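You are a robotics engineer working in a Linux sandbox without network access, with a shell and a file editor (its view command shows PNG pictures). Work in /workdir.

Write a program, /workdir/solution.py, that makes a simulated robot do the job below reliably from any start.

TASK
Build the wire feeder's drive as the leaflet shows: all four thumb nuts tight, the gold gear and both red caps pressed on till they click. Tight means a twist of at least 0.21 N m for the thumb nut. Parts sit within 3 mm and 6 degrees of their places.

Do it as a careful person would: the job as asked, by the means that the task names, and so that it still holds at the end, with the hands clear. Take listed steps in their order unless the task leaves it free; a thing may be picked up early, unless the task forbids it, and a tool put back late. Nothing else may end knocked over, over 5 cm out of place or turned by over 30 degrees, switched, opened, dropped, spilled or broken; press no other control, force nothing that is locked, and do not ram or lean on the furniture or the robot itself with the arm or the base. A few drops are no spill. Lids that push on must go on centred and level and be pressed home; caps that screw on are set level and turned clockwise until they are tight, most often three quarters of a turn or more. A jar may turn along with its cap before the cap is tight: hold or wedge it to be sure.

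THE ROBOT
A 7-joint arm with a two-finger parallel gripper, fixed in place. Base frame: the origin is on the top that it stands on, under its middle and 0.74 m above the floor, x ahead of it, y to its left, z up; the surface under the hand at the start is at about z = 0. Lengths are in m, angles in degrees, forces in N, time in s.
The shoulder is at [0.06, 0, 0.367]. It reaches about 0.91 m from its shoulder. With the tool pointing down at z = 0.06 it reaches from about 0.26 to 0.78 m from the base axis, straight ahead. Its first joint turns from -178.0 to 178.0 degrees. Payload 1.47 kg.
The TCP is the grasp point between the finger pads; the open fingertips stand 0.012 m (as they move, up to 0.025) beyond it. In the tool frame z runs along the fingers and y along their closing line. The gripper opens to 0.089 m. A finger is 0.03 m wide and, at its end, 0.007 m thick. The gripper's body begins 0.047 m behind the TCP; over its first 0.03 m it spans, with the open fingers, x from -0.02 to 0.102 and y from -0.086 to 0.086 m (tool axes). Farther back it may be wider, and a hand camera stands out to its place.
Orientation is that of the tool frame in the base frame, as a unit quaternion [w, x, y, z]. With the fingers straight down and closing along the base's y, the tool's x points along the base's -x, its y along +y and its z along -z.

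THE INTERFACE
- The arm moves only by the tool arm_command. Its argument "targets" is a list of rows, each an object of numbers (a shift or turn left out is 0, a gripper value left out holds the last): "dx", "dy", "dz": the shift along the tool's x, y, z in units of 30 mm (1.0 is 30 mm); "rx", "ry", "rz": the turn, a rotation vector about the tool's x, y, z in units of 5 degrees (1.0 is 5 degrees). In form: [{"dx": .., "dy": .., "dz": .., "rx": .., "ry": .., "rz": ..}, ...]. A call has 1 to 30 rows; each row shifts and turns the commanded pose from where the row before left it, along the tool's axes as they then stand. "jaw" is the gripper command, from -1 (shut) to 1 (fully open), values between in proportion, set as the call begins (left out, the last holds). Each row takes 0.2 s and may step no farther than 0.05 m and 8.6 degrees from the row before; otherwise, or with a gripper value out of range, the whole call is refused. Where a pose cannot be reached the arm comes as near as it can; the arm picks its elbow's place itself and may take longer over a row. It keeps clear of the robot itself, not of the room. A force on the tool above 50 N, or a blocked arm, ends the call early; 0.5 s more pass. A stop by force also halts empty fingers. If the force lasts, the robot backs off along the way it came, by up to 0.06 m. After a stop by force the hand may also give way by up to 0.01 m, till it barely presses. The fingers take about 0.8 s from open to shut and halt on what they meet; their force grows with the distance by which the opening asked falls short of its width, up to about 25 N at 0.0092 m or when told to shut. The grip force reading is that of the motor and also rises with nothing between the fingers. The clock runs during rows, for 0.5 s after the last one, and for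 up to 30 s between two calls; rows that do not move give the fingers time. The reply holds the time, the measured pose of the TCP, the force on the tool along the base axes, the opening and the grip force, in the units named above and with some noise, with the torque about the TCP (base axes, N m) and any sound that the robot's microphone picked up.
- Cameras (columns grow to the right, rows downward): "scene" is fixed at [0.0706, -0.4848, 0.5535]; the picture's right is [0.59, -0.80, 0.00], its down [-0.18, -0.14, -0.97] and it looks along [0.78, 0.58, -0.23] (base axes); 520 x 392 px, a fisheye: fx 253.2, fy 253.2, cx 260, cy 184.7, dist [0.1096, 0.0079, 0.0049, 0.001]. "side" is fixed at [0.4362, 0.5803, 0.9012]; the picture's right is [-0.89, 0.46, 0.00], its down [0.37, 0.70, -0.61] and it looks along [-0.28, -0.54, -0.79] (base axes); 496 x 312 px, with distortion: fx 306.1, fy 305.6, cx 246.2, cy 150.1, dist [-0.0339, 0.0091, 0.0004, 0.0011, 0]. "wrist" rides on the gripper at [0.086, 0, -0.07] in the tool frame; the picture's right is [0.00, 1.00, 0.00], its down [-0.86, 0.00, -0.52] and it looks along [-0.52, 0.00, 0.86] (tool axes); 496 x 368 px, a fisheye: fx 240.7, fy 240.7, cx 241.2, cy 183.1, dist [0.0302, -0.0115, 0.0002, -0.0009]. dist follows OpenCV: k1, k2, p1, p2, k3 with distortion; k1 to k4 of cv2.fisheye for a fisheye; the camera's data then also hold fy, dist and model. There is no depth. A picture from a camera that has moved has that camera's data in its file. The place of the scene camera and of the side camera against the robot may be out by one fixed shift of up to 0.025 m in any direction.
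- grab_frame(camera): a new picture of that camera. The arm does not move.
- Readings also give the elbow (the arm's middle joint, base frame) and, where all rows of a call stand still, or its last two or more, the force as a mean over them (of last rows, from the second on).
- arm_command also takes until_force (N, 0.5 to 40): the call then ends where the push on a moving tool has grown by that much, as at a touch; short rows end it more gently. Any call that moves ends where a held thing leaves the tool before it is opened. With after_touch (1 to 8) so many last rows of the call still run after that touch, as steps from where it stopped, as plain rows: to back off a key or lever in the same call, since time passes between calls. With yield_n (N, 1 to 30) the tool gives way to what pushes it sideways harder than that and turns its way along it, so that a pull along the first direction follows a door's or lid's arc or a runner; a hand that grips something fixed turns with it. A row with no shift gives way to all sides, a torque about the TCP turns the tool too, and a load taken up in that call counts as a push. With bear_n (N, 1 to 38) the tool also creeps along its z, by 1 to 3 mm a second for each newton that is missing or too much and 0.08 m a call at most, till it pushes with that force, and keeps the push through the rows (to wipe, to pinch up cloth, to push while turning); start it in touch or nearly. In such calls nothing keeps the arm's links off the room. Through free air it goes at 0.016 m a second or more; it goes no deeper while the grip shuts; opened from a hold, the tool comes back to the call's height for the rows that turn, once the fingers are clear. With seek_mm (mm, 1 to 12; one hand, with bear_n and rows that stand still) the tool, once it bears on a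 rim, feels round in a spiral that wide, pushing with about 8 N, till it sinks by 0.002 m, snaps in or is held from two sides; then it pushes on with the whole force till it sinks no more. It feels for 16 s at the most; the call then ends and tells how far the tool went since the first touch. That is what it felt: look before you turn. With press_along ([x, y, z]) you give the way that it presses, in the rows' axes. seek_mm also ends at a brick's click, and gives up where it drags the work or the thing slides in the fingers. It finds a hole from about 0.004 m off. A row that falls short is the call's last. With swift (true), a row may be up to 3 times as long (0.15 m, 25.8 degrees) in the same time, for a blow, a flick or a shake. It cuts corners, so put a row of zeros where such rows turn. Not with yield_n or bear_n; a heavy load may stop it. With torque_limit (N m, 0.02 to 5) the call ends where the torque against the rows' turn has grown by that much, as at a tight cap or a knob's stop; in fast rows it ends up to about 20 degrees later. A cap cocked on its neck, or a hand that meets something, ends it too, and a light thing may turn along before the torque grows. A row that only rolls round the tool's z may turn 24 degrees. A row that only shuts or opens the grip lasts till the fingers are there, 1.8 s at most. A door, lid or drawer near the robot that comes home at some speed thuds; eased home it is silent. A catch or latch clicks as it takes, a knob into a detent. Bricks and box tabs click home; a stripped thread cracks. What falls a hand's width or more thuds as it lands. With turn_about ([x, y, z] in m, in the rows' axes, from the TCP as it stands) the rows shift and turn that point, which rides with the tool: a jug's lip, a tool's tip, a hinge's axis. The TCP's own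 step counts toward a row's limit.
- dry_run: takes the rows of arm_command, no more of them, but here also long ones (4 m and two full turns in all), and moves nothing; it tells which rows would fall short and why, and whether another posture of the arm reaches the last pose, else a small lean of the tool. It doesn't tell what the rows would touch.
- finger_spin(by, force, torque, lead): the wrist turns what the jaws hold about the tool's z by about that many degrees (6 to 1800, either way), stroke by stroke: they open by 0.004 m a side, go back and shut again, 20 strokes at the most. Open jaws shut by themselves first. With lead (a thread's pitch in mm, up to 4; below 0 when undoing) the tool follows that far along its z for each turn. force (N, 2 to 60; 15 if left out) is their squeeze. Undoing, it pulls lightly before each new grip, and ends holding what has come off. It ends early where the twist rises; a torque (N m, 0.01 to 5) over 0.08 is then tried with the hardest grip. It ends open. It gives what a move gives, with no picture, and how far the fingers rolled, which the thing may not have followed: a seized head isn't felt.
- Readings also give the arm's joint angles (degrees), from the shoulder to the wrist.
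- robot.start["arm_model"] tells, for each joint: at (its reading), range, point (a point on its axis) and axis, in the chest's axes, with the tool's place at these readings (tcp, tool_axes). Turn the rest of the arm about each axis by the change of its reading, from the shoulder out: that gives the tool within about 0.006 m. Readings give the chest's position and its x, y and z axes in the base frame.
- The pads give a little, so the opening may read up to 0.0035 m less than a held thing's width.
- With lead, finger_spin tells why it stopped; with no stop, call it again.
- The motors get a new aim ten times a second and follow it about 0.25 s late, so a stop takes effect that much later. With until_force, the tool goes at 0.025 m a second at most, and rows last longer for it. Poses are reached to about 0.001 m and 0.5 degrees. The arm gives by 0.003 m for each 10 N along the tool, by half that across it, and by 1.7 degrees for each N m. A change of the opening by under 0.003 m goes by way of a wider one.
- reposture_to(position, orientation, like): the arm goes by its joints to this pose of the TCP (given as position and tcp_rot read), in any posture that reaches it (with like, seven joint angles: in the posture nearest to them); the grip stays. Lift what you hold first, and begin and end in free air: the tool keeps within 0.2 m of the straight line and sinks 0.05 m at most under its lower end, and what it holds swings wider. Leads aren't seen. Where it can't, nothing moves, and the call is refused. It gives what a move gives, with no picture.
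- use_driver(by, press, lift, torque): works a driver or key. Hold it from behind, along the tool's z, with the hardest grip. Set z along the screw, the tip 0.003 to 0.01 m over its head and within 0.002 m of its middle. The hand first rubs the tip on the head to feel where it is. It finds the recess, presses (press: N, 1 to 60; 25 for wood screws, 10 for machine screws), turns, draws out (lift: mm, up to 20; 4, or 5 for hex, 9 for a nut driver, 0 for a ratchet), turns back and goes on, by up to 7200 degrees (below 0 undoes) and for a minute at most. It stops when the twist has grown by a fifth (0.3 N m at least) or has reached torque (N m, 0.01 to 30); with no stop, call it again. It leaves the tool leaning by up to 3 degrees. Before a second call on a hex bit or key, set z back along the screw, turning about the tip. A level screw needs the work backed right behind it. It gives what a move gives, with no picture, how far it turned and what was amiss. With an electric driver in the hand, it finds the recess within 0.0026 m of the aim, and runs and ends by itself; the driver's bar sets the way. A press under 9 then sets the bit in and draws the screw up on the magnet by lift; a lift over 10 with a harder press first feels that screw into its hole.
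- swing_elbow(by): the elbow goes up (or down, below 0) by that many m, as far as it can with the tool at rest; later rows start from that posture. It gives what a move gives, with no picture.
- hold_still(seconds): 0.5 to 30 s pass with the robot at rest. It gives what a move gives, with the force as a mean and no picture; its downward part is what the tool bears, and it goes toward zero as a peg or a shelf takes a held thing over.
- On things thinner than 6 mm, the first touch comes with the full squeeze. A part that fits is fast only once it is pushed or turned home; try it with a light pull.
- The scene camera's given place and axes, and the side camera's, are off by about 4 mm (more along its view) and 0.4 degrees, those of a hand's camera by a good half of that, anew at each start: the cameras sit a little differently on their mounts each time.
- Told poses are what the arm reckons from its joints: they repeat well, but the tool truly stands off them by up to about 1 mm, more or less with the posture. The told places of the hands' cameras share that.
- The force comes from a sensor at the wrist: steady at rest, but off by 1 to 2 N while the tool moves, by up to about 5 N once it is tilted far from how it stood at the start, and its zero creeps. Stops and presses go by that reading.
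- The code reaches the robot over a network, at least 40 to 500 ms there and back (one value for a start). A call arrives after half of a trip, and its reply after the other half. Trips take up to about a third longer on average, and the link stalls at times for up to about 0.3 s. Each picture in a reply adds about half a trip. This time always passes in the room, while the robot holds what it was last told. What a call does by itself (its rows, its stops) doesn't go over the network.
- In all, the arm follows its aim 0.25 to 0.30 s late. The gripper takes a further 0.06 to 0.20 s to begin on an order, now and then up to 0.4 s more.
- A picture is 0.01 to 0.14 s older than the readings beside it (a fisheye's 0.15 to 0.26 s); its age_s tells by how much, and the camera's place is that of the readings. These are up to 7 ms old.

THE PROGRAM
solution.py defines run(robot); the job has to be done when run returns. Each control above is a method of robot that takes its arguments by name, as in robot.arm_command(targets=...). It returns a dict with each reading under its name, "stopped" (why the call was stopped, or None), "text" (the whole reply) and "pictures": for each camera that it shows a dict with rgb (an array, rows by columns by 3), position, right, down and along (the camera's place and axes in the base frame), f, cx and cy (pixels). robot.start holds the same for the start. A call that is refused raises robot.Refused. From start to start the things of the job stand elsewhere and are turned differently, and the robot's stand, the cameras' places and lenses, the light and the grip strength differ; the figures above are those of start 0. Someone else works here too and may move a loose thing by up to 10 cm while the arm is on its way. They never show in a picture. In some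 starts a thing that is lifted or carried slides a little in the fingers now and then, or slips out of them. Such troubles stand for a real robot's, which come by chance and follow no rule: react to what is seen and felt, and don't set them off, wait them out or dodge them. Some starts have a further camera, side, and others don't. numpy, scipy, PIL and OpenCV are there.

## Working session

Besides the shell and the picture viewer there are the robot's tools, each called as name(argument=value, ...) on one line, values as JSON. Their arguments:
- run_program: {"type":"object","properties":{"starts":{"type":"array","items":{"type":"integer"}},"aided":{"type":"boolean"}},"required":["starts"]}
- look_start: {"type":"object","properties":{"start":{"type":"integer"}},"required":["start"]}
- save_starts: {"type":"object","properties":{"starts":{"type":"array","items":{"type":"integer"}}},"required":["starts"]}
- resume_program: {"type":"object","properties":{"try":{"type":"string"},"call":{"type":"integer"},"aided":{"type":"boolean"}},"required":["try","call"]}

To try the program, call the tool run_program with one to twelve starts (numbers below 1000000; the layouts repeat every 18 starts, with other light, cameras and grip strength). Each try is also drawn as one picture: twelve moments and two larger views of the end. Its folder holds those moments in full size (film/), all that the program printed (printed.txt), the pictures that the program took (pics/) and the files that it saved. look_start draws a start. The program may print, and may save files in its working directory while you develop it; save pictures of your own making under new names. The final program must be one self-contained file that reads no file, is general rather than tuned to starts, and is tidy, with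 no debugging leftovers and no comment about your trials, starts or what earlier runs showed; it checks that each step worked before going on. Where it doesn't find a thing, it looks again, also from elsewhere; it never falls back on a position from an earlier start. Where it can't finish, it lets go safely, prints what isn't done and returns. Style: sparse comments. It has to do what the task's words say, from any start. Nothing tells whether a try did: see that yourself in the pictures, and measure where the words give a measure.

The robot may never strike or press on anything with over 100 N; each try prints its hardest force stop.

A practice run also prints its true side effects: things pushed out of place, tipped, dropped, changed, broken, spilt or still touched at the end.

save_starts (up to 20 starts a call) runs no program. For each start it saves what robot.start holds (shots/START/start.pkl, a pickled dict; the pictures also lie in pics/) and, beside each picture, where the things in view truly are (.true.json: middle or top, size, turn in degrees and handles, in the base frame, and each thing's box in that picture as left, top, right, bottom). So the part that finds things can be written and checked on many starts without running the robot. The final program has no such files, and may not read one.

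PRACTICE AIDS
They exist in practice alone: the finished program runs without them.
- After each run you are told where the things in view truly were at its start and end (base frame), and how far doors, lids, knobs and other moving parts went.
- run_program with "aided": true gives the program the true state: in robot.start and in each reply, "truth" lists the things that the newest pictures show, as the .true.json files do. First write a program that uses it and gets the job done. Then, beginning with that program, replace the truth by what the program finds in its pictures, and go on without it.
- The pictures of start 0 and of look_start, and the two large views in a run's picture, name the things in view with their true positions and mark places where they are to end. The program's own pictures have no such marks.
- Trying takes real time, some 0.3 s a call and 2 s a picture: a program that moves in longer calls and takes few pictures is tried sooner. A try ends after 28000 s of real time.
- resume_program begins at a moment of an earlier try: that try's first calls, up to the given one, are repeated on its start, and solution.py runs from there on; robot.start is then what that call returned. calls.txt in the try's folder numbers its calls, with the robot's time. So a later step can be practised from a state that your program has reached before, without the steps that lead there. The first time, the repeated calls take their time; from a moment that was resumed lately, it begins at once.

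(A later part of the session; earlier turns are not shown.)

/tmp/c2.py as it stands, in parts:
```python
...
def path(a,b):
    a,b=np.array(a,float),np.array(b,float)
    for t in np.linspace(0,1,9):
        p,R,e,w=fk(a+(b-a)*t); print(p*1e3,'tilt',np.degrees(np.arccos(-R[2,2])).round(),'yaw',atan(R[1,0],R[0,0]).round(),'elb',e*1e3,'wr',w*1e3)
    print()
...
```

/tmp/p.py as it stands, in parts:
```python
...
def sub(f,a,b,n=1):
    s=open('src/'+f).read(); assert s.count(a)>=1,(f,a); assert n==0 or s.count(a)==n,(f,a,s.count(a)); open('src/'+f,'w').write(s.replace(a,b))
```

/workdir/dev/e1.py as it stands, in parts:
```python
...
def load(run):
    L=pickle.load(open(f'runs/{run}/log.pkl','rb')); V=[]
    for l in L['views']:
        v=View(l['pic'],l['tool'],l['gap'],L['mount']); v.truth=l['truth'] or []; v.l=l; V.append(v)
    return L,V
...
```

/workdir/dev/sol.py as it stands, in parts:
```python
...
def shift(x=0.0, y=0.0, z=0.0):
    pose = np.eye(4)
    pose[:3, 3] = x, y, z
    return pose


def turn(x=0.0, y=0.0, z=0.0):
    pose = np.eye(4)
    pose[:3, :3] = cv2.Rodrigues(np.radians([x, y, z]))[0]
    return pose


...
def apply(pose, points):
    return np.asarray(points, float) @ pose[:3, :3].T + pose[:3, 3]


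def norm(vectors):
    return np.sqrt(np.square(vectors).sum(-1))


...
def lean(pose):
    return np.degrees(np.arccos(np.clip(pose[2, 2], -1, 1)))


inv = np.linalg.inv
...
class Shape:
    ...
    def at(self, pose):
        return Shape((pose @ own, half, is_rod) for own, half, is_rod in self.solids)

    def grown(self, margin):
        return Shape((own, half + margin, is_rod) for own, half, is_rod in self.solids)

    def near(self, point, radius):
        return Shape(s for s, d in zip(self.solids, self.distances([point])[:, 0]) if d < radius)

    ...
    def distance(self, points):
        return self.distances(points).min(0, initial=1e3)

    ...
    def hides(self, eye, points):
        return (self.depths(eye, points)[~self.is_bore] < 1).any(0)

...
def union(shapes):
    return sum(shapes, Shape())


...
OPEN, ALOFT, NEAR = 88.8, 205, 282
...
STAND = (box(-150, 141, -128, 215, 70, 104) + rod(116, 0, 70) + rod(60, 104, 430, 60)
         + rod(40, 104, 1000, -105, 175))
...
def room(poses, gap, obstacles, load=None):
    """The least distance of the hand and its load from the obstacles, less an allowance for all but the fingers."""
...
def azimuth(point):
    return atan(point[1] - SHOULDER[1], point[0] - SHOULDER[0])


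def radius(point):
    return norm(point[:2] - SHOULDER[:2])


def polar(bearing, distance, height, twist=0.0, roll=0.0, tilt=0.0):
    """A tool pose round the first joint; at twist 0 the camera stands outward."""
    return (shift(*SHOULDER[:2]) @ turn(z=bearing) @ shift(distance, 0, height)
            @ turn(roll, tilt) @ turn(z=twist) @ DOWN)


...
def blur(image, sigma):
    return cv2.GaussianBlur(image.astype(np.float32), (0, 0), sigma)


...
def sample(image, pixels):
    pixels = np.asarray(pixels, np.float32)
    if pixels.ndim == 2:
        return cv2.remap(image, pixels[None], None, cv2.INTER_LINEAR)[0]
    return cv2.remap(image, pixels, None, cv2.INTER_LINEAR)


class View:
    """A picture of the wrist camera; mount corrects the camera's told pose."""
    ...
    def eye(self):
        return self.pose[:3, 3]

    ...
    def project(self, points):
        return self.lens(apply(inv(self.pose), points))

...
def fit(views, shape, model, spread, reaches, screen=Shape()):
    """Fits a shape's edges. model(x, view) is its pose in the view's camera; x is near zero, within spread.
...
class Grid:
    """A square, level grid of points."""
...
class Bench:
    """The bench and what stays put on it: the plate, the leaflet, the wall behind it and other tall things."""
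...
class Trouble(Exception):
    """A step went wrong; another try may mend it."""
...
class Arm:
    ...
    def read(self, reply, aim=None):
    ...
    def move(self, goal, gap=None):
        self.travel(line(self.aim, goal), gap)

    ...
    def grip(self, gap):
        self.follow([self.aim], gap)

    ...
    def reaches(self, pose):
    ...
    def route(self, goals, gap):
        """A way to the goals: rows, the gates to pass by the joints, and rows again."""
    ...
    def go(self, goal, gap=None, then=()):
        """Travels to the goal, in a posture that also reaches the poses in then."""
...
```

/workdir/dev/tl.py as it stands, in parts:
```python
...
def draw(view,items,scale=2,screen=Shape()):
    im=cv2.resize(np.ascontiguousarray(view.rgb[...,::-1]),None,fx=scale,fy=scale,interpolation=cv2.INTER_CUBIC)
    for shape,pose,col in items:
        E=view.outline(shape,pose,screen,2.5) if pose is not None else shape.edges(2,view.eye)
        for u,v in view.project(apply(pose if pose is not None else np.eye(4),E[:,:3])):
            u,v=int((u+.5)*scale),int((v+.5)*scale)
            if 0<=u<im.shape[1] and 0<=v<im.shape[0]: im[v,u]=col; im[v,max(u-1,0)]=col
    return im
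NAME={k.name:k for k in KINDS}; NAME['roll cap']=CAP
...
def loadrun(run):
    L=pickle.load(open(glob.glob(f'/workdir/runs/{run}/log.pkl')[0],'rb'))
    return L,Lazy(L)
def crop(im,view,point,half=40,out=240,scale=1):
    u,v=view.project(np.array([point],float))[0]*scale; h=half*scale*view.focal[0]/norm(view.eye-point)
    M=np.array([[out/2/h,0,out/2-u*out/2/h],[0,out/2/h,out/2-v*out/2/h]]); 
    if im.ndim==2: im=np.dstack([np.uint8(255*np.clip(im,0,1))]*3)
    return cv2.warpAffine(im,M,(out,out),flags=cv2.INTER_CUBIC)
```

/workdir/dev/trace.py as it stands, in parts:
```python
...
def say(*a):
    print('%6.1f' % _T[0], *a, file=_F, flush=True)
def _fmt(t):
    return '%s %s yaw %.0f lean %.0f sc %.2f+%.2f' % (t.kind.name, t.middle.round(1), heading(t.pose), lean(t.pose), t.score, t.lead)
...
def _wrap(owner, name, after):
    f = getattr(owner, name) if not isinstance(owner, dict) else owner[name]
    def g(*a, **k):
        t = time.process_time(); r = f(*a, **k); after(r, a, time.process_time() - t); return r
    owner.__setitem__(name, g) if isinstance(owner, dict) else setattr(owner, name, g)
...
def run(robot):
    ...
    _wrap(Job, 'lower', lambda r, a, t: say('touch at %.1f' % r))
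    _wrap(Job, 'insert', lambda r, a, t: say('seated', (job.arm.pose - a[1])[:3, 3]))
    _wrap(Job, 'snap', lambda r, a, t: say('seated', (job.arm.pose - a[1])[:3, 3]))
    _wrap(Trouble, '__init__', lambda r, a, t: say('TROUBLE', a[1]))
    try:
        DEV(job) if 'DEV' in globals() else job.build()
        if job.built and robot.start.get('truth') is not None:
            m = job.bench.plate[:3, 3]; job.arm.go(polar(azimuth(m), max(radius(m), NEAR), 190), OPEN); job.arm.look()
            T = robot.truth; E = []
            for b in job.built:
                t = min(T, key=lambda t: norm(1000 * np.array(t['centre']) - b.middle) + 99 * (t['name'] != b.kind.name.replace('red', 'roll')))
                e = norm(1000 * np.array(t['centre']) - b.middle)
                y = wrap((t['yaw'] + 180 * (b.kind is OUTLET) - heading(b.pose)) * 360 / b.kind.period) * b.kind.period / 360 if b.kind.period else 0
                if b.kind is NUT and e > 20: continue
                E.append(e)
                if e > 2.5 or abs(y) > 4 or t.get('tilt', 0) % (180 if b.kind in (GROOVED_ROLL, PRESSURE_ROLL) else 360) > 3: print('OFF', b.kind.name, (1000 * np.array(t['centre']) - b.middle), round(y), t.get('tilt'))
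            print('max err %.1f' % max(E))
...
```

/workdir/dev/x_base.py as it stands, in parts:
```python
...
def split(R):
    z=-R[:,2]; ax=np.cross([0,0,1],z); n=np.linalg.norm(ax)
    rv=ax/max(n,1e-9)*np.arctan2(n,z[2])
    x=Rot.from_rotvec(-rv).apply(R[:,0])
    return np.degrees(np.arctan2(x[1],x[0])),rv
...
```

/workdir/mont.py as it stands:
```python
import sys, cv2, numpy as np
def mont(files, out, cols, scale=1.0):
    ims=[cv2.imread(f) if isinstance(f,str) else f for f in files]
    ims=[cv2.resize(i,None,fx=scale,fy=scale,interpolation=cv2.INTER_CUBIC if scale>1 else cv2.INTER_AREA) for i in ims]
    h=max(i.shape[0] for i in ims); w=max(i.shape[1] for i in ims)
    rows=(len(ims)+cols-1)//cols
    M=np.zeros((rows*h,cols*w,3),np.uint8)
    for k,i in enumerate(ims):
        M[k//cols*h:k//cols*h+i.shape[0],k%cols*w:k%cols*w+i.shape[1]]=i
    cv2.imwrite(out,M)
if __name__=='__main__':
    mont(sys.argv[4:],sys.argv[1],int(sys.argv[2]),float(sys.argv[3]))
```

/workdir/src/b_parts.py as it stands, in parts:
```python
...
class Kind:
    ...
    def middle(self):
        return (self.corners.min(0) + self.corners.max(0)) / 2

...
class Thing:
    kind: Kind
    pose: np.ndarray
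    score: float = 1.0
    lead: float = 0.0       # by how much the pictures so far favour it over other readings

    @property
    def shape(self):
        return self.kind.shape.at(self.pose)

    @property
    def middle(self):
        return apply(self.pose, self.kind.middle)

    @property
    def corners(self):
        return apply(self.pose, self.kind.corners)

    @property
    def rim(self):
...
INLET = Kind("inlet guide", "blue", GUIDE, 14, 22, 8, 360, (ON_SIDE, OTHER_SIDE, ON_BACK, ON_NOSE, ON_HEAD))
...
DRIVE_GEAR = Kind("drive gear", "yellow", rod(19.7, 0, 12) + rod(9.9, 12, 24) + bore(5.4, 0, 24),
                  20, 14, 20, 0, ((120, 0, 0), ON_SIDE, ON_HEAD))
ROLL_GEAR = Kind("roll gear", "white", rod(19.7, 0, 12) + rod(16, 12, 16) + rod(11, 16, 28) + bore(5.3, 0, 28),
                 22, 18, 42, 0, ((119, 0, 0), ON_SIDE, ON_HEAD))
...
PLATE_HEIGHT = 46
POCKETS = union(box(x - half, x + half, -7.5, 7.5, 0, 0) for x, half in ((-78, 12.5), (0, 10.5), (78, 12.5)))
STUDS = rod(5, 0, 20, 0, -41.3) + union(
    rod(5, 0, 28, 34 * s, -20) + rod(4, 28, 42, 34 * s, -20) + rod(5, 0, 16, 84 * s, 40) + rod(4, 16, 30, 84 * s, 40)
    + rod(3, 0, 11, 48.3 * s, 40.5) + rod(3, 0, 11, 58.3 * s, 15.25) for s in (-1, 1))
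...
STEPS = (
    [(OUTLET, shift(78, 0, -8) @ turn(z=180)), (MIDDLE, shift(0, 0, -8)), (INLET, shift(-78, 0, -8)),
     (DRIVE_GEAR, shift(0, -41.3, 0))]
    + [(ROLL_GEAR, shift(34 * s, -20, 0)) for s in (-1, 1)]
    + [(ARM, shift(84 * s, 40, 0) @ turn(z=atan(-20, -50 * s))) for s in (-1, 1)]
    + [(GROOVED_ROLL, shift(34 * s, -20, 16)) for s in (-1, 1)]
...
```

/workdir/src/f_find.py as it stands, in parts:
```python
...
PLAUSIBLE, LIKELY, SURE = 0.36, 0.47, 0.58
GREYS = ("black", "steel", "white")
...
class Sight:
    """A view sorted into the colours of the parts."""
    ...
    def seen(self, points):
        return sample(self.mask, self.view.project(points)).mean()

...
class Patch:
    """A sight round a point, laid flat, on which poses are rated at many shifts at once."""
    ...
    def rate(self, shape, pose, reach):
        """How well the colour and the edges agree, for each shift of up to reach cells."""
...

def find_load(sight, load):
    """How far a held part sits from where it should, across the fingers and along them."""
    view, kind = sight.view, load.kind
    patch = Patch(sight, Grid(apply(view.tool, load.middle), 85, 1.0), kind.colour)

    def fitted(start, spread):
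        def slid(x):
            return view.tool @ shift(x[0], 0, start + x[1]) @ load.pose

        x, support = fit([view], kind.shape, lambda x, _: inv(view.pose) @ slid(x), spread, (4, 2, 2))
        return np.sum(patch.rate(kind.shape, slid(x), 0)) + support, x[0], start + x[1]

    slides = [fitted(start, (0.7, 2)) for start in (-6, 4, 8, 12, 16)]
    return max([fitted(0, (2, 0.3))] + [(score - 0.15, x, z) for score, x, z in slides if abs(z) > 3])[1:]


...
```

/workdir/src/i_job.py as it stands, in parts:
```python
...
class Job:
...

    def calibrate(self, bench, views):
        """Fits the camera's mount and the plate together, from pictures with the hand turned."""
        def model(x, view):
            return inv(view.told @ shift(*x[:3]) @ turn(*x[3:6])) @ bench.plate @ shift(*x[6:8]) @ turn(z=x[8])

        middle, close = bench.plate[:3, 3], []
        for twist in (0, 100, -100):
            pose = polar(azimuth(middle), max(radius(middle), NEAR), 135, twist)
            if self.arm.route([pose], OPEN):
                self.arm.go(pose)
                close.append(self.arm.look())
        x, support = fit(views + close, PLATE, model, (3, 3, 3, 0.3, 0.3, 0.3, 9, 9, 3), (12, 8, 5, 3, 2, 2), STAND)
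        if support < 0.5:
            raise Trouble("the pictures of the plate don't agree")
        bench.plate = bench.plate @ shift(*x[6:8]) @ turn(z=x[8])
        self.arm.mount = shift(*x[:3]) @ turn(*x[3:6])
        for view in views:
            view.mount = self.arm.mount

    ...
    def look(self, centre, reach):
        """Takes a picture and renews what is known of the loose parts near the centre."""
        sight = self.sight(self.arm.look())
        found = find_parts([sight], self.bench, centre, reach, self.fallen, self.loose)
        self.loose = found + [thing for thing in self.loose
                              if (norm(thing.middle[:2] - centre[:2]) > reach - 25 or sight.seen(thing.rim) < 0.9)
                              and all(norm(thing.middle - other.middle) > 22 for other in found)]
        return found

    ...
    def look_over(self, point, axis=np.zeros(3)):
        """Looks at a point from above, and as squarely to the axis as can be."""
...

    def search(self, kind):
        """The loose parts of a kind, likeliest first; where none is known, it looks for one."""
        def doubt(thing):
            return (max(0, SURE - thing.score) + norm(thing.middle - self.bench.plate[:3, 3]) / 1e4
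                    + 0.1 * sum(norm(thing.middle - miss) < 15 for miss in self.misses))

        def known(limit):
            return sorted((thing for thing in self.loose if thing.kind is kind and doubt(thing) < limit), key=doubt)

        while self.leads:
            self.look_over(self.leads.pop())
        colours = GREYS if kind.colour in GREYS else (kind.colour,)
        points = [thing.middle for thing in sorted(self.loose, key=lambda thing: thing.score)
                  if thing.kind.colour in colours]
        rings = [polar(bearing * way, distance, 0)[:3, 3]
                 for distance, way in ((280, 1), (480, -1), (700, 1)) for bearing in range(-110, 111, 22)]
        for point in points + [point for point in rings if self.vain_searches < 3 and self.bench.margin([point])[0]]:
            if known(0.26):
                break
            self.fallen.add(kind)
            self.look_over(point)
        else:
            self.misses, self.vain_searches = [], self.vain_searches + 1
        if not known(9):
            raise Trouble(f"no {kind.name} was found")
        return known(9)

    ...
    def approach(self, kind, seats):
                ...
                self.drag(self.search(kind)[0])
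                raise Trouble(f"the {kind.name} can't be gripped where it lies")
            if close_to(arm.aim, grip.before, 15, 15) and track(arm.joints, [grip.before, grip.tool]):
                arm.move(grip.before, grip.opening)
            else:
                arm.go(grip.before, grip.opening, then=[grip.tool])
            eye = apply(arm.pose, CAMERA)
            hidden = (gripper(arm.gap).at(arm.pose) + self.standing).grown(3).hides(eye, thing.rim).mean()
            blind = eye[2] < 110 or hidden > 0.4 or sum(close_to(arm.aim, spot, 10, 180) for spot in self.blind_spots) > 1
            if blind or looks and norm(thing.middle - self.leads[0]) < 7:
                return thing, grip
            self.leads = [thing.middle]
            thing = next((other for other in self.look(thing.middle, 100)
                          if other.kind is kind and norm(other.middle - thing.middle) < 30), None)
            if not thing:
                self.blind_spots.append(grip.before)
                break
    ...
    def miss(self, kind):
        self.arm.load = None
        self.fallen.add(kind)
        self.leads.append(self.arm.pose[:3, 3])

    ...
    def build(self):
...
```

View /tmp/a.png

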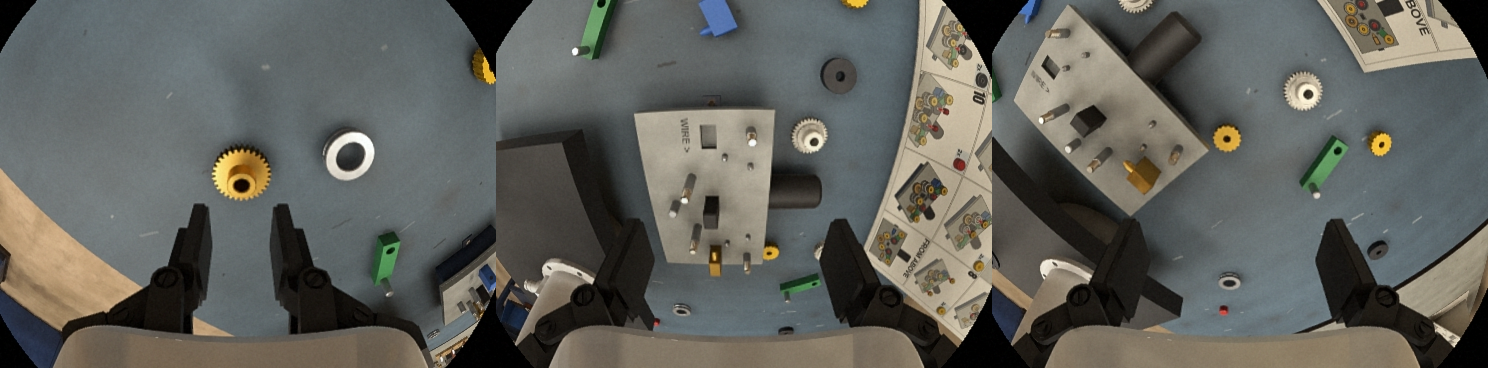

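```bash
cd /workdir; cp -r src dev/src_v6; cat > /tmp/e.py <<'E'
exec(open('/tmp/p.py').read())
sub('f_find.py','''def find_load(sight, load):''','''def find_stray(views, bench, built, kind):
    """The likeliest pose of a part that lies anyhow on the plate or on what is built there."""
    plate, rng, grey = bench.plate, np.random.default_rng(0), kind.colour in GREYS
    standing = bench.fixed + union(thing.shape for thing in built)
    alike = union(thing.shape for thing in built if thing.kind.colour in (GREYS if grey else [kind.colour]))
    screen = STAND + (alike + (STUDS + POCKETS).at(plate) if grey else alike).grown(1.5)
    spots = apply(plate, list(product(range(-110, 111, 4), range(-76, 67, 4), range(1, 50, 4))))
    bare = spots[::13][~standing.hides(views[0].eye, spots[::13])]
    tint = np.median(sample(views[0].tint, views[0].project(bare)), 0) if grey else bench.tint
    sights, spots = [Sight(view, tint, screen) for view in views], spots[standing.distance(spots) > 4]
    votes = sum(np.sqrt(sample(blur(sight.layers[kind.colour] * sight.mask, 11), sight.view.project(spots)))
                for sight in sights)
    point = spots[votes.argmax()]
    patches = [Patch(sight, Grid(point, 85, 1.2), kind.colour) for sight in sights]
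    standing = standing.near(point, 60)

    def moved(pose, x):
        return pose @ shift(*kind.middle + x[:3]) @ turn(*x[3:]) @ shift(*-kind.middle)

    def rated(pose, reach=10):
        _, score, _, cell = cv2.minMaxLoc(np.mean([patch.rate(kind.shape, pose, reach) for patch in patches], (0, 1)))
        thing = Thing(kind, shift(*(np.array(cell) - reach) * 1.2) @ pose)
        return replace(thing, score=score - max(0, abs(standing.distance(thing.rim).min()) - 2) / 60)

    def fitted(pose):
        x, support = fit(views, kind.shape, lambda x, view: inv(view.pose) @ moved(pose, x), (3, 3, 3, 9, 9, 9),
                         (4, 3, 2, 2), standing)
        thing = rated(moved(pose, x), 0)
        return replace(thing, score=0.7 * thing.score + 0.5 * support)

    guesses = [rated(shift(*point) @ turn(*rotation) @ shift(*-kind.middle))
               for rotation in Rotation.random(600, 0).as_rotvec(degrees=True)]
    for spread in (4, 2):
        guesses = [max((rated(moved(guess.pose, rng.normal(0, spread, 6) * (1, 1, 1, 3, 3, 3))) for _ in range(16)),
                       key=lambda thing: thing.score)
                   for guess in sorted(guesses, key=lambda thing: -thing.score)[:6 * spread]]
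    return max((fitted(guess.pose) for guess in guesses), key=lambda thing: thing.score)


def find_load(sight, load):''')
sub('i_job.py','''        middle, close = bench.plate[:3, 3], []
        for twist in (0, 100, -100):
            pose = polar(azimuth(middle), max(radius(middle), NEAR), 135, twist)
            if self.arm.route([pose], OPEN):
                self.arm.go(pose)
                close.append(self.arm.look())
''','''        close = self.circle(bench.plate[:3, 3], 135)
''')
sub('i_job.py','''    def calibrate(self, bench, views):''','''    def circle(self, point, height):
        """Pictures from over a point, with the hand turned three ways."""
        views = []
        for twist in (0, 100, -100):
            pose = polar(azimuth(point), max(radius(point), NEAR), height, twist)
            if self.arm.route([pose], OPEN):
                self.arm.go(pose, OPEN)
                views.append(self.arm.look())
        return views

    def calibrate(self, bench, views):''')
sub('i_job.py','''        while self.leads:
            self.look_over(self.leads.pop())
''','''        aloft = any(lead[2] > PLATE_HEIGHT for lead in self.leads)
        while self.leads:
            self.look_over(self.leads.pop())
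        if aloft:
            self.inspect(kind)
''')
sub('i_job.py','''    def search(self, kind):''','''    def inspect(self, kind):
        """Looks on the plate for a part that was lost."""
        views = self.circle(self.bench.plate[:3, 3], 160)
        self.loose = [thing for thing in self.loose if not thing.on_plate]
        if views and (stray := find_stray(views, self.bench, self.built, kind)).score > LIKELY:
            self.loose.append(stray)

    def search(self, kind):''')
sub('b_parts.py','''    @property
    def upturned(self):''','''    @property
    def on_plate(self):
        return self.middle[2] > PLATE_HEIGHT

    @property
    def upturned(self):''')
sub('i_job.py','''                              if (norm(thing.middle[:2] - centre[:2]) > reach - 25 or sight.seen(thing.rim) < 0.9)
''','''                              if (norm(thing.middle[:2] - centre[:2]) > reach - 25 or sight.seen(thing.rim) < 0.9 or thing.on_plate)
''')
sub('i_job.py','''blind = eye[2] < 110 or''','''blind = thing.on_plate or eye[2] < 110 or''')
E
python3 /tmp/e.py
cat > dev/onplate.py <<'E'


def DEV(job):
    import builtins
    rng = np.random.default_rng(int(time.time() * 1000) % 2 ** 31)
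    arm, state, log = job.arm, dict(step=int(rng.integers(-1, 12))), []
    line_up, inspect = job.line_up, job.inspect
    def line_up2(seat):
        if state['step'] < len(job.built):
            state['step'] = len(job.built)
            for _ in range(40):
                p = apply(job.bench.plate, (rng.uniform(-85, 85), rng.uniform(-55, 45), 0))
                pose = polar(azimuth(p), radius(p), 70, rng.uniform(-60, 60), tilt=rng.uniform(-35, 10))
                while room([pose], arm.gap + 12, job.standing, arm.load) < 12: pose = shift(z=4) @ pose
                if arm.reaches(pose) and arm.route([shift(z=40) @ pose, pose], arm.gap):
                    arm.go(shift(z=40) @ pose, then=[pose]); arm.move(pose); kind = arm.load.kind
                    say('DROP', kind.name, 'view', len(_VIEWS)); log.append('|%d' % len(job.built))
                    job.miss(kind); arm.grip(arm.width + 10); arm.move(shift(z=40) @ pose)
                    job.leads[-1] = job.leads[-1] + (job.leads[-1] - seat[:3, 3]) * (1, 1, 0) * 45 / norm(job.leads[-1][:2] - seat[:2, 3])
                    raise Trouble('slipped')
        return line_up(seat)
    job.line_up = line_up2
    job.vain_searches = 9
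    _wrap(Job, 'fetch', lambda r, a, t: setattr(job, 'vain_searches', 2))
    _wrap(globals(), 'find_stray', lambda r, a, t: (say('stray %.1fs' % t, len(a[0]), len(_VIEWS), _fmt(r)), log.append('s%.2f' % r.score)))
    def quiet(text, *a, **k):
        if k: builtins.print(text, *a, **k)
        elif text.startswith(('Trying', 'Setting')):
            if 'slipped' not in text: log.append(' '.join(text.split()[-3:]))
        else: builtins.print(text[:60], *a)
    globals()['print'] = quiet
    try: job.build()
    finally:
        globals()['print'] = builtins.print
        from itertools import groupby
        print(' '.join(k + ('x%d' % n if n > 1 else '') for k, n in ((k, len(list(g))) for k, g in groupby(log)))[:600])
E
sed -i 's/T = robot.truth; E = \[\]/T = robot.truth or [dict(centre=[0, 0, 0], name="", yaw=0)]; E = [0]/' dev/trace.py
./build.sh dev/onplate.py
cat > /tmp/a.py <<'E'
exec(open('/workdir/dev/tl.py').read())
ims=[]
for run,kind,n,i0 in (('041_start186',INLET,2,37),('041_start183',DRIVE_GEAR,3,22),('041_start187',ROLL_GEAR,5,38)):
    L,V=loadrun(run); B=Bench(V[:9]); B.plate=L['plate']
    idx=sorted(range(i0,len(V)-1),key=lambda i:norm(L['views'][i]['tool'][:3,3]-B.plate[:3,3])+999*(L['views'][i]['built']!=n or L['views'][i]['load'] is not None))
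    use=[]
    for i in idx:
        if all(norm(V[i].eye-v.eye)>60 for v in use): use.append(V[i])
        if len(use)==3: break
    t0=time.time(); s=find_stray(use,B,[Thing(k,B.plate@p) for k,p in STEPS[:n]],kind); print(s.middle,lean(s.pose),s.score,time.time()-t0)
    ims+=[crop(draw(v,[(kind.shape,s.pose,(255,0,255))],3),v,s.middle,45,300,3) for v in use]
mont(ims,'/tmp/a.png',3)
E
OPENBLAS_NUM_THREADS=1 python3 /tmp/a.py
```

```text
[477.24 147.33  66.53] 0.6922366655477982 0.6497809354358959 4.014258146286011
[335.48  80.43  66.75] 75.72577586122041 0.7024814444910144 5.097447156906128
[194.67  96.76  78.51] 137.35288905685556 0.24546774480212497 5.732923269271851
```

View /tmp/a.png

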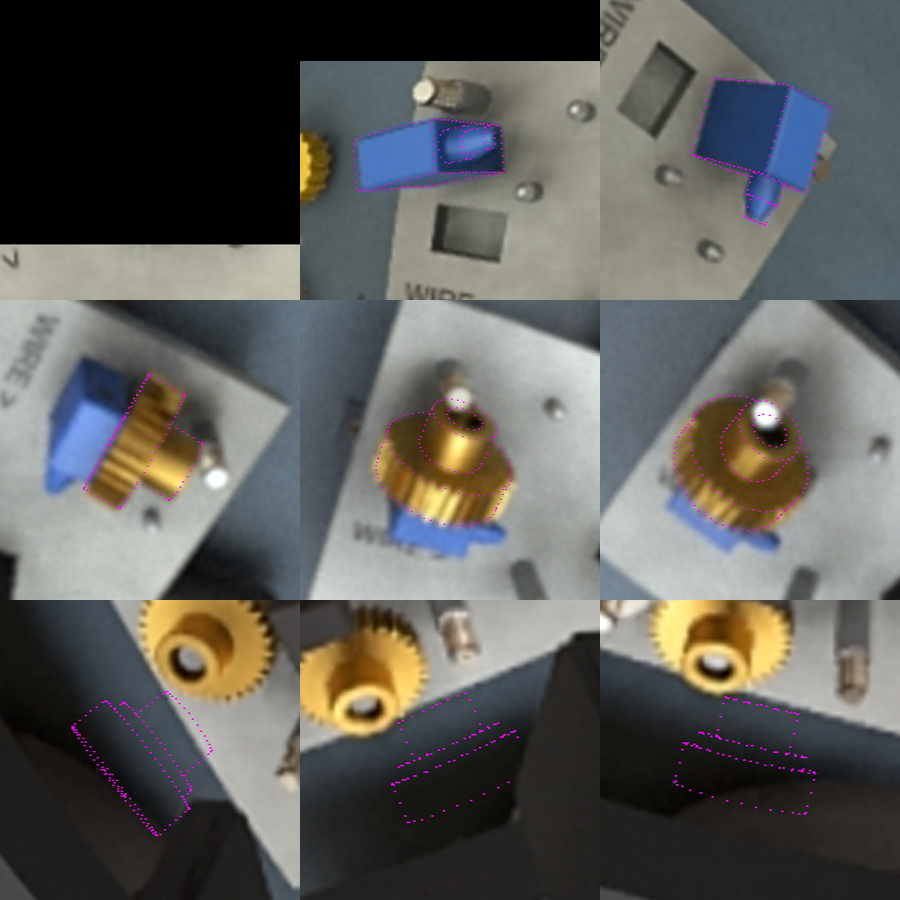

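run_program(starts=[1,2,4,5,6,7], aided=true)

```text
start 1: the program ran to its end; ended at 1050 s after 534 calls; force stops 0; side effects: none; picture: runs/042_start1/film.png
truly, at the start (base frame, m): inlet guide middle [0.675, 0.201, 0.02], turned 166.0 degrees; middle guide middle [0.315, 0.106, 0.02], turned -71.0 degrees; outlet guide middle [0.259, -0.256, 0.02], turned -153.0 degrees; roll gear middle [0.451, -0.009, 0.014], turned -15.0 degrees; grooved roll middle [0.53, 0.055, 0.006], turned 174.0 degrees; pressure arm middle [0.419, 0.322, 0.019], turned 172.0 degrees; pressure roll middle [0.489, 0.186, 0.006], turned 121.0 degrees; roll gear middle [0.248, -0.418, 0.014], turned 46.0 degrees; grooved roll middle [0.07, -0.323, 0.006], turned 143.0 degrees; pressure arm middle [0.245, 0.112, 0.019], turned 22.0 degrees; pressure roll middle [0.146, -0.279, 0.006], turned -11.0 degrees; drive gear middle [0.416, 0.061, 0.012], turned 121.0 degrees; roll cap middle [0.24, 0.212, 0.008], turned 47.0 degrees; thumb nut middle [0.591, 0.002, 0.009], turned -166.0 degrees; thumb nut middle [0.6, 0.163, 0.009], turned 17.0 degrees; roll cap middle [0.265, -0.317, 0.008], turned 47.0 degrees
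truly, at the end (base frame, m): inlet guide middle [0.35, -0.015, 0.058], turned -135.0 degrees; middle guide middle [0.299, -0.071, 0.061], turned -137.0 degrees; outlet guide middle [0.248, -0.117, 0.058], turned -135.0 degrees; roll gear middle [0.309, -0.027, 0.06], turned -12.0 degrees; grooved roll middle [0.294, -0.055, 0.073], turned 176.0 degrees; pressure arm middle [0.363, -0.045, 0.065], turned -157.0 degrees; pressure roll middle [0.489, 0.186, 0.006], turned 121.0 degrees; roll gear middle [0.261, -0.076, 0.06], turned 133.0 degrees; grooved roll middle [0.309, -0.027, 0.068], turned -72.0 degrees; pressure arm middle [0.278, -0.129, 0.065], turned 67.0 degrees; pressure roll middle [0.146, -0.279, 0.006], turned -11.0 degrees; drive gear middle [0.27, -0.037, 0.058], turned 110.0 degrees; roll cap middle [0.24, 0.212, 0.008], turned 47.0 degrees; thumb nut middle [0.591, 0.002, 0.009], turned -166.0 degrees; thumb nut middle [0.6, 0.163, 0.009], turned 17.0 degrees; roll cap middle [0.265, -0.317, 0.008], turned 47.0 degrees
Not home: grooved roll, thumb nut, thumb nut, thumb nut, thu
the roll gear. |6 s0.18 |8 s0.25 roll was found.x15
OFF middle guide [-1.  -5.6  3.2] -2 17
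max err 6.6
sim 1050 s, real 957 s, 534 calls

start 2: the program ran to its end; ended at 1037 s after 478 calls; force stops 0; side effects: none; picture: runs/042_start2/film.png
truly, at the start (base frame, m): inlet guide middle [0.622, 0.155, 0.02], turned -63.0 degrees; middle guide middle [0.515, 0.135, 0.02], turned -131.0 degrees; outlet guide middle [0.313, -0.311, 0.02], turned 11.0 degrees; roll gear middle [0.531, 0.217, 0.014], turned 86.0 degrees; grooved roll middle [0.67, 0.354, 0.006], turned -25.0 degrees; pressure arm middle [0.356, -0.142, 0.019], turned 70.0 degrees; pressure roll middle [0.278, 0.163, 0.006], turned -50.0 degrees; roll gear middle [0.291, -0.39, 0.014], turned 14.0 degrees; grooved roll middle [0.425, -0.163, 0.006], turned -130.0 degrees; pressure arm middle [0.218, -0.122, 0.019], turned -161.0 degrees; pressure roll middle [-0.044, -0.22, 0.006], turned 86.0 degrees; drive gear middle [0.642, 0.254, 0.012], turned -77.0 degrees; roll cap middle [0.555, 0.07, 0.008], turned 163.0 degrees; thumb nut middle [0.515, 0.041, 0.009], turned -24.0 degrees; thumb nut middle [0.327, 0.222, 0.009], turned 62.0 degrees; roll cap middle [0.083, -0.226, 0.008], turned 36.0 degrees
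truly, at the end (base frame, m): inlet guide middle [0.421, 0.056, 0.058], turned -135.0 degrees; middle guide middle [0.37, 0.005, 0.058], turned -134.0 degrees; outlet guide middle [0.319, -0.046, 0.058], turned -135.0 degrees; roll gear middle [0.332, -0.005, 0.06], turned -110.0 degrees; grooved roll middle [0.67, 0.354, 0.006], turned -25.0 degrees; pressure arm middle [0.479, 0.166, 0.037], turned 144.0 degrees; pressure roll middle [0.278, 0.163, 0.006], turned -50.0 degrees; roll gear middle [0.38, 0.043, 0.06], turned 79.0 degrees; grooved roll middle [0.425, -0.163, 0.006], turned -130.0 degrees; pressure arm middle [0.434, 0.026, 0.065], turned -157.0 degrees; pressure roll middle [-0.044, -0.22, 0.006], turned 86.0 degrees; drive gear middle [0.341, 0.034, 0.058], turned -92.0 degrees; roll cap middle [0.555, 0.07, 0.008], turned 163.0 degrees; thumb nut middle [0.515, 0.041, 0.009], turned -24.0 degrees; thumb nut middle [0.327, 0.222, 0.009], turned 62.0 degrees; roll cap middle [0.083, -0.226, 0.008], turned 36.0 degrees
Not home: pressure arm, grooved roll, grooved roll, thumb nu
|5 s0.59 s0.61 where it lies. s0.53 |6 s0.56 the pressure arm. s0.76 where it was.x2 arm was found.x11
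max err 0.7
sim 1036 s, real 877 s, 478 calls

start 4: the program ran to its end; ended at 1284 s after 586 calls; force stops 0; side effects: none; picture: runs/042_start4/film.png
truly, at the start (base frame, m): inlet guide middle [0.212, 0.253, 0.02], turned -104.0 degrees; middle guide middle [0.258, 0.582, 0.02], turned 152.0 degrees; outlet guide middle [0.284, -0.141, 0.02], turned -102.0 degrees; roll gear middle [0.367, 0.182, 0.014], turned 109.0 degrees; grooved roll middle [0.155, 0.465, 0.006], turned -9.0 degrees; pressure arm middle [0.135, 0.317, 0.019], turned -115.0 degrees; pressure roll middle [0.394, 0.253, 0.006], turned -100.0 degrees; roll gear middle [0.429, -0.01, 0.014], turned -133.0 degrees; grooved roll middle [0.166, -0.202, 0.006], turned -135.0 degrees; pressure arm middle [0.401, -0.101, 0.019], turned -157.0 degrees; pressure roll middle [0.408, -0.321, 0.006], turned 119.0 degrees; drive gear middle [0.083, 0.503, 0.012], turned -123.0 degrees; roll cap middle [0.34, 0.397, 0.008], turned -12.0 degrees; thumb nut middle [0.312, 0.454, 0.009], turned -132.0 degrees; thumb nut middle [0.403, 0.345, 0.009], turned -23.0 degrees; roll cap middle [0.088, -0.276, 0.008], turned 5.0 degrees
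truly, at the end (base frame, m): inlet guide middle [0.258, 0.187, 0.058], turned -90.0 degrees; middle guide middle [0.268, 0.115, 0.057], turned 90.0 degrees; outlet guide middle [0.258, 0.043, 0.058], turned -90.0 degrees; roll gear middle [0.249, 0.108, 0.069], turned 102.0 degrees; grooved roll middle [0.155, 0.465, 0.006], turned -9.0 degrees; pressure arm middle [0.135, 0.317, 0.019], turned -115.0 degrees; pressure roll middle [0.394, 0.253, 0.006], turned -100.0 degrees; roll gear middle [0.238, 0.149, 0.06], turned -149.0 degrees; grooved roll middle [0.166, -0.202, 0.006], turned -135.0 degrees; pressure arm middle [0.401, -0.101, 0.019], turned -157.0 degrees; pressure roll middle [0.408, -0.321, 0.006], turned 119.0 degrees; drive gear middle [0.217, 0.115, 0.058], turned 173.0 degrees; roll cap middle [0.34, 0.397, 0.008], turned -12.0 degrees; thumb nut middle [0.312, 0.454, 0.009], turned -132.0 degrees; thumb nut middle [0.403, 0.345, 0.009], turned -23.0 degrees; thumb nut middle [0.478, -0.119, 0.009], turned -118.0 degrees
Not home: roll gear, pressure arm, pressure arm, grooved rol
s0.31 |4 s0.17 didn't go home. gear was found.x15
OFF middle guide [ 9.1 -0.5 -0.8] 0 52
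max err 9.1
sim 1284 s, real 1042 s, 586 calls

start 5: the program ran to its end; ended at 1126 s after 510 calls; force stops 0; side effects: none; picture: runs/042_start5/film.png
truly, at the start (base frame, m): inlet guide middle [-0.013, 0.65, 0.02], turned 115.0 degrees; middle guide middle [0.363, 0.505, 0.02], turned -160.0 degrees; outlet guide middle [0.364, 0.31, 0.02], turned 59.0 degrees; roll gear middle [0.093, 0.458, 0.014], turned 91.0 degrees; grooved roll middle [0.205, 0.668, 0.006], turned 66.0 degrees; pressure arm middle [0.403, 0.675, 0.019], turned -1.0 degrees; pressure roll middle [0.201, 0.741, 0.006], turned -97.0 degrees; roll gear middle [0.203, 0.094, 0.014], turned 46.0 degrees; grooved roll middle [0.243, -0.029, 0.006], turned 57.0 degrees; pressure arm middle [0.237, 0.252, 0.019], turned -122.0 degrees; pressure roll middle [0.34, 0.189, 0.006], turned -84.0 degrees; drive gear middle [0.422, 0.322, 0.012], turned 48.0 degrees; roll cap middle [0.177, 0.562, 0.008], turned -8.0 degrees; thumb nut middle [0.368, 0.56, 0.009], turned -85.0 degrees; thumb nut middle [0.315, 0.756, 0.009], turned 32.0 degrees; roll cap middle [0.475, 0.138, 0.008], turned -113.0 degrees
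truly, at the end (base frame, m): inlet guide middle [-0.013, 0.65, 0.02], turned 115.0 degrees; middle guide middle [0.247, 0.417, 0.056], turned 151.0 degrees; outlet guide middle [0.258, 0.343, 0.058], turned -90.0 degrees; roll gear middle [0.093, 0.458, 0.014], turned 91.0 degrees; grooved roll middle [0.205, 0.668, 0.006], turned 66.0 degrees; pressure arm middle [0.403, 0.675, 0.019], turned -1.0 degrees; pressure roll middle [0.201, 0.741, 0.006], turned -97.0 degrees; roll gear middle [0.203, 0.094, 0.014], turned 46.0 degrees; grooved roll middle [0.243, -0.029, 0.006], turned 57.0 degrees; pressure arm middle [0.237, 0.252, 0.019], turned -122.0 degrees; pressure roll middle [0.34, 0.189, 0.006], turned -84.0 degrees; drive gear middle [0.422, 0.322, 0.012], turned 48.0 degrees; roll cap middle [0.177, 0.562, 0.008], turned -8.0 degrees; thumb nut middle [0.368, 0.56, 0.009], turned -85.0 degrees; thumb nut middle [0.315, 0.756, 0.009], turned 32.0 degrees; roll cap middle [0.475, 0.138, 0.008], turned -113.0 degrees
Not home: middle guide, inlet guide, drive gear, roll gear, 
|0 s0.76x2 s0.10 |1 s0.46 guide was found.x14
max err 0.5
sim 1125 s, real 872 s, 510 calls

start 6: the program ran to its end; ended at 1061 s after 546 calls; force stops 0; side effects: none; picture: runs/042_start6/film.png
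truly, at the start (base frame, m): inlet guide middle [0.564, 0.089, 0.02], turned -48.0 degrees; middle guide middle [0.695, 0.291, 0.02], turned 140.0 degrees; outlet guide middle [0.149, -0.255, 0.02], turned 19.0 degrees; roll gear middle [0.508, 0.282, 0.014], turned -165.0 degrees; grooved roll middle [0.661, 0.349, 0.006], turned 107.0 degrees; pressure arm middle [0.732, 0.415, 0.019], turned -25.0 degrees; pressure roll middle [0.674, 0.143, 0.006], turned -21.0 degrees; roll gear middle [0.443, -0.017, 0.014], turned 2.0 degrees; grooved roll middle [0.553, 0.026, 0.006], turned 9.0 degrees; pressure arm middle [0.208, -0.074, 0.019], turned 16.0 degrees; pressure roll middle [0.347, -0.219, 0.006], turned -18.0 degrees; drive gear middle [0.575, 0.521, 0.012], turned -125.0 degrees; roll cap middle [0.358, 0.304, 0.008], turned 104.0 degrees; thumb nut middle [0.543, 0.232, 0.009], turned 146.0 degrees; thumb nut middle [0.614, 0.213, 0.009], turned -132.0 degrees; roll cap middle [0.224, -0.164, 0.008], turned -140.0 degrees
truly, at the end (base frame, m): inlet guide middle [0.456, 0.162, 0.058], turned -135.0 degrees; middle guide middle [0.407, 0.109, 0.059], turned 45.0 degrees; outlet guide middle [0.354, 0.06, 0.058], turned -135.0 degrees; roll gear middle [0.367, 0.101, 0.06], turned -179.0 degrees; grooved roll middle [0.415, 0.149, 0.068], turned 4.0 degrees; pressure arm middle [0.469, 0.132, 0.065], turned -157.0 degrees; pressure roll middle [0.674, 0.143, 0.006], turned -21.0 degrees; roll gear middle [0.415, 0.149, 0.06], turned 27.0 degrees; grooved roll middle [0.378, 0.114, 0.075], turned -43.0 degrees; pressure arm middle [0.385, 0.047, 0.065], turned 67.0 degrees; pressure roll middle [0.347, -0.219, 0.006], turned -18.0 degrees; drive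 gear middle [0.376, 0.14, 0.058], turned -153.0 degrees; roll cap middle [0.358, 0.304, 0.008], turned 104.0 degrees; thumb nut middle [0.543, 0.232, 0.009], turned 146.0 degrees; thumb nut middle [0.614, 0.213, 0.009], turned -132.0 degrees; roll cap middle [0.224, -0.164, 0.008], turned -140.0 degrees
Not home: grooved roll, thumb nut, thumb nut, thumb nut, thu
s0.17 s0.14 |7 s0.68 s0.79 where it lies. s0.41 |8 s0.19 where it lies.x15
OFF middle guide [ 2.7 -1.6  1.2] 0 9
max err 3.3
sim 1061 s, real 911 s, 546 calls

start 7: the program ran to its end; ended at 2540 s after 1090 calls; force stops 0; side effects: none; picture: runs/042_start7/film.png
truly, at the start (base frame, m): inlet guide middle [0.325, 0.399, 0.02], turned -41.0 degrees; middle guide middle [0.449, 0.284, 0.02], turned 10.0 degrees; outlet guide middle [0.297, -0.176, 0.02], turned -82.0 degrees; roll gear middle [0.179, 0.258, 0.014], turned 82.0 degrees; grooved roll middle [0.303, 0.519, 0.006], turned -92.0 degrees; pressure arm middle [0.416, 0.048, 0.019], turned -6.0 degrees; pressure roll middle [0.299, 0.329, 0.006], turned 153.0 degrees; roll gear middle [0.518, -0.28, 0.014], turned -74.0 degrees; grooved roll middle [0.38, -0.34, 0.006], turned -94.0 degrees; pressure arm middle [0.397, 0.13, 0.019], turned 116.0 degrees; pressure roll middle [0.314, -0.05, 0.006], turned 71.0 degrees; drive gear middle [0.31, 0.26, 0.012], turned -90.0 degrees; roll cap middle [0.071, 0.405, 0.008], turned 41.0 degrees; thumb nut middle [0.231, 0.475, 0.009], turned 177.0 degrees; thumb nut middle [0.161, 0.359, 0.009], turned 143.0 degrees; roll cap middle [0.365, -0.288, 0.008], turned -27.0 degrees
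truly, at the end (base frame, m): inlet guide middle [0.258, 0.195, 0.064], turned -89.0 degrees; middle guide middle [0.258, 0.115, 0.058], turned -90.0 degrees; outlet guide middle [0.258, 0.043, 0.058], turned -90.0 degrees; roll gear middle [0.238, 0.081, 0.06], turned 33.0 degrees; grooved roll middle [0.237, 0.149, 0.068], turned 173.0 degrees; pressure arm middle [0.289, 0.175, 0.065], turned -110.0 degrees; pressure roll middle [0.4, 0.239, 0.006], turned -70.0 degrees; roll gear middle [0.238, 0.149, 0.06], turned 35.0 degrees; grooved roll middle [0.238, 0.081, 0.068], turned 30.0 degrees; pressure arm middle [0.289, 0.055, 0.065], turned 110.0 degrees; pressure roll middle [0.262, 0.167, 0.066], turned -71.0 degrees; drive gear middle [0.217, 0.115, 0.058], turned -100.0 degrees; roll cap middle [0.071, 0.405, 0.008], turned 41.0 degrees; thumb nut middle [0.298, 0.199, 0.07], turned -86.0 degrees; thumb nut middle [0.238, 0.149, 0.083], turned 170.0 degrees; roll cap middle [0.365, -0.288, 0.008], turned -27.0 degrees
Not home: pressure roll, pressure roll, red cap, red cap.
where it was. |11 s0.49 |12 s0.68x2 where it lies. s0.29 |13 s0.73 |14 s0.25 in the fingers. didn't go home. s0.23 s0.25 didn't go home.x10
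OFF inlet guide [0.7 7.9 6.2] 1 28
max err 10.1
sim 2540 s, real 3231 s, 1090 calls
```

```bash
cd /workdir; cat > dev/mkstray.py <<'E'
exec(open('/workdir/dev/tl.py').read())
import re,os
S=[]
for run in sorted(glob.glob('runs/04[2-9]*')+glob.glob('runs/05*')):
    run=os.path.basename(run)
    try: L,V=loadrun(run)
    except Exception: continue
    found=re.findall(r'stray \S+ (\d) (\d+) ([a-z ]+) \[',open(f'runs/{run}/out.txt').read())
    if not found: continue
    B=Bench(V[:9]); B.plate=L['plate']; B.grid.points=None; B.margins=None; last=None
    for n,i,name in found:
        n,i=int(n),int(i); ls=L['views'][i-n:i]; k=NAME[name]
        built=[Thing(NAME[a],b) for a,b in ls[0]['things']] if 'things' in ls[0] else [Thing(a,B.plate@p) for a,p in STEPS[:ls[0]['built']]]
        T=[t for l in ls for t in l['truth'] or [] if NAME[t['name']] is k and t['centre'][2]>.046 and all(norm(1000*np.array(t['centre'])-b.middle)>3 for b in built if b.kind is k)]
        truth=(1000*np.array(T[0]['centre']),T[0].get('tilt',0)) if T else None
        if (name,str(truth),len(built))!=last: S.append((run[:4]+run[9:]+'/%d'%i,B,L['mount'],ls,name,[(b.kind.name,b.pose) for b in built],truth))
        last=(name,str(truth),len(built))
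pickle.dump(S,open('dev/stray.pkl','wb'))
print([(s[0],s[4],s[6] and s[6][1]) for s in S])
E
OPENBLAS_NUM_THREADS=1 python3 dev/mkstray.py; cat > /tmp/a.py <<'E'
exec(open('/workdir/dev/tl.py').read())
ims=[]
for tag,B,m,ls,name,built,truth in pickle.load(open('dev/stray.pkl','rb')):
    if NAME[name].colour in GREYS and truth:
        vs=[View(l['pic'],l['tool'],l['gap'],m) for l in ls]
        ims+=[crop(draw(v,[],1),v,truth[0],60,220,1) for v in vs]+[np.zeros((220,220,3),np.uint8)]*(3-len(vs))
mont(ims,'/tmp/a.png',6)
E
OPENBLAS_NUM_THREADS=1 python3 /tmp/a.py
```

```text
[('042_1/33', 'pressure arm', None), ('042_1/58', 'grooved roll', 15), ('042_2/29', 'roll gear', 119), ('042_2/37', 'roll gear', 0), ('042_2/44', 'pressure arm', 37), ('042_2/51', 'pressure arm', 30), ('042_4/25', 'drive gear', None), ('042_4/32', 'roll gear', 82), ('042_5/18', 'outlet guide', 88), ('042_5/23', 'outlet guide', 89), ('042_5/31', 'outlet guide', None), ('042_5/41', 'middle guide', 90), ('042_6/36', 'pressure arm', None), ('042_6/50', 'pressure arm', 30), ('042_6/58', 'pressure arm', None), ('042_6/75', 'grooved roll', 63), ('042_7/45', 'thumb nut', None), ('042_7/52', 'thumb nut', None), ('042_7/60', 'thumb nut', None), ('042_7/77', 'pressure roll', 106), ('042_7/88', 'pressure roll', 94), ('042_7/93', 'pressure roll', 92)]
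```

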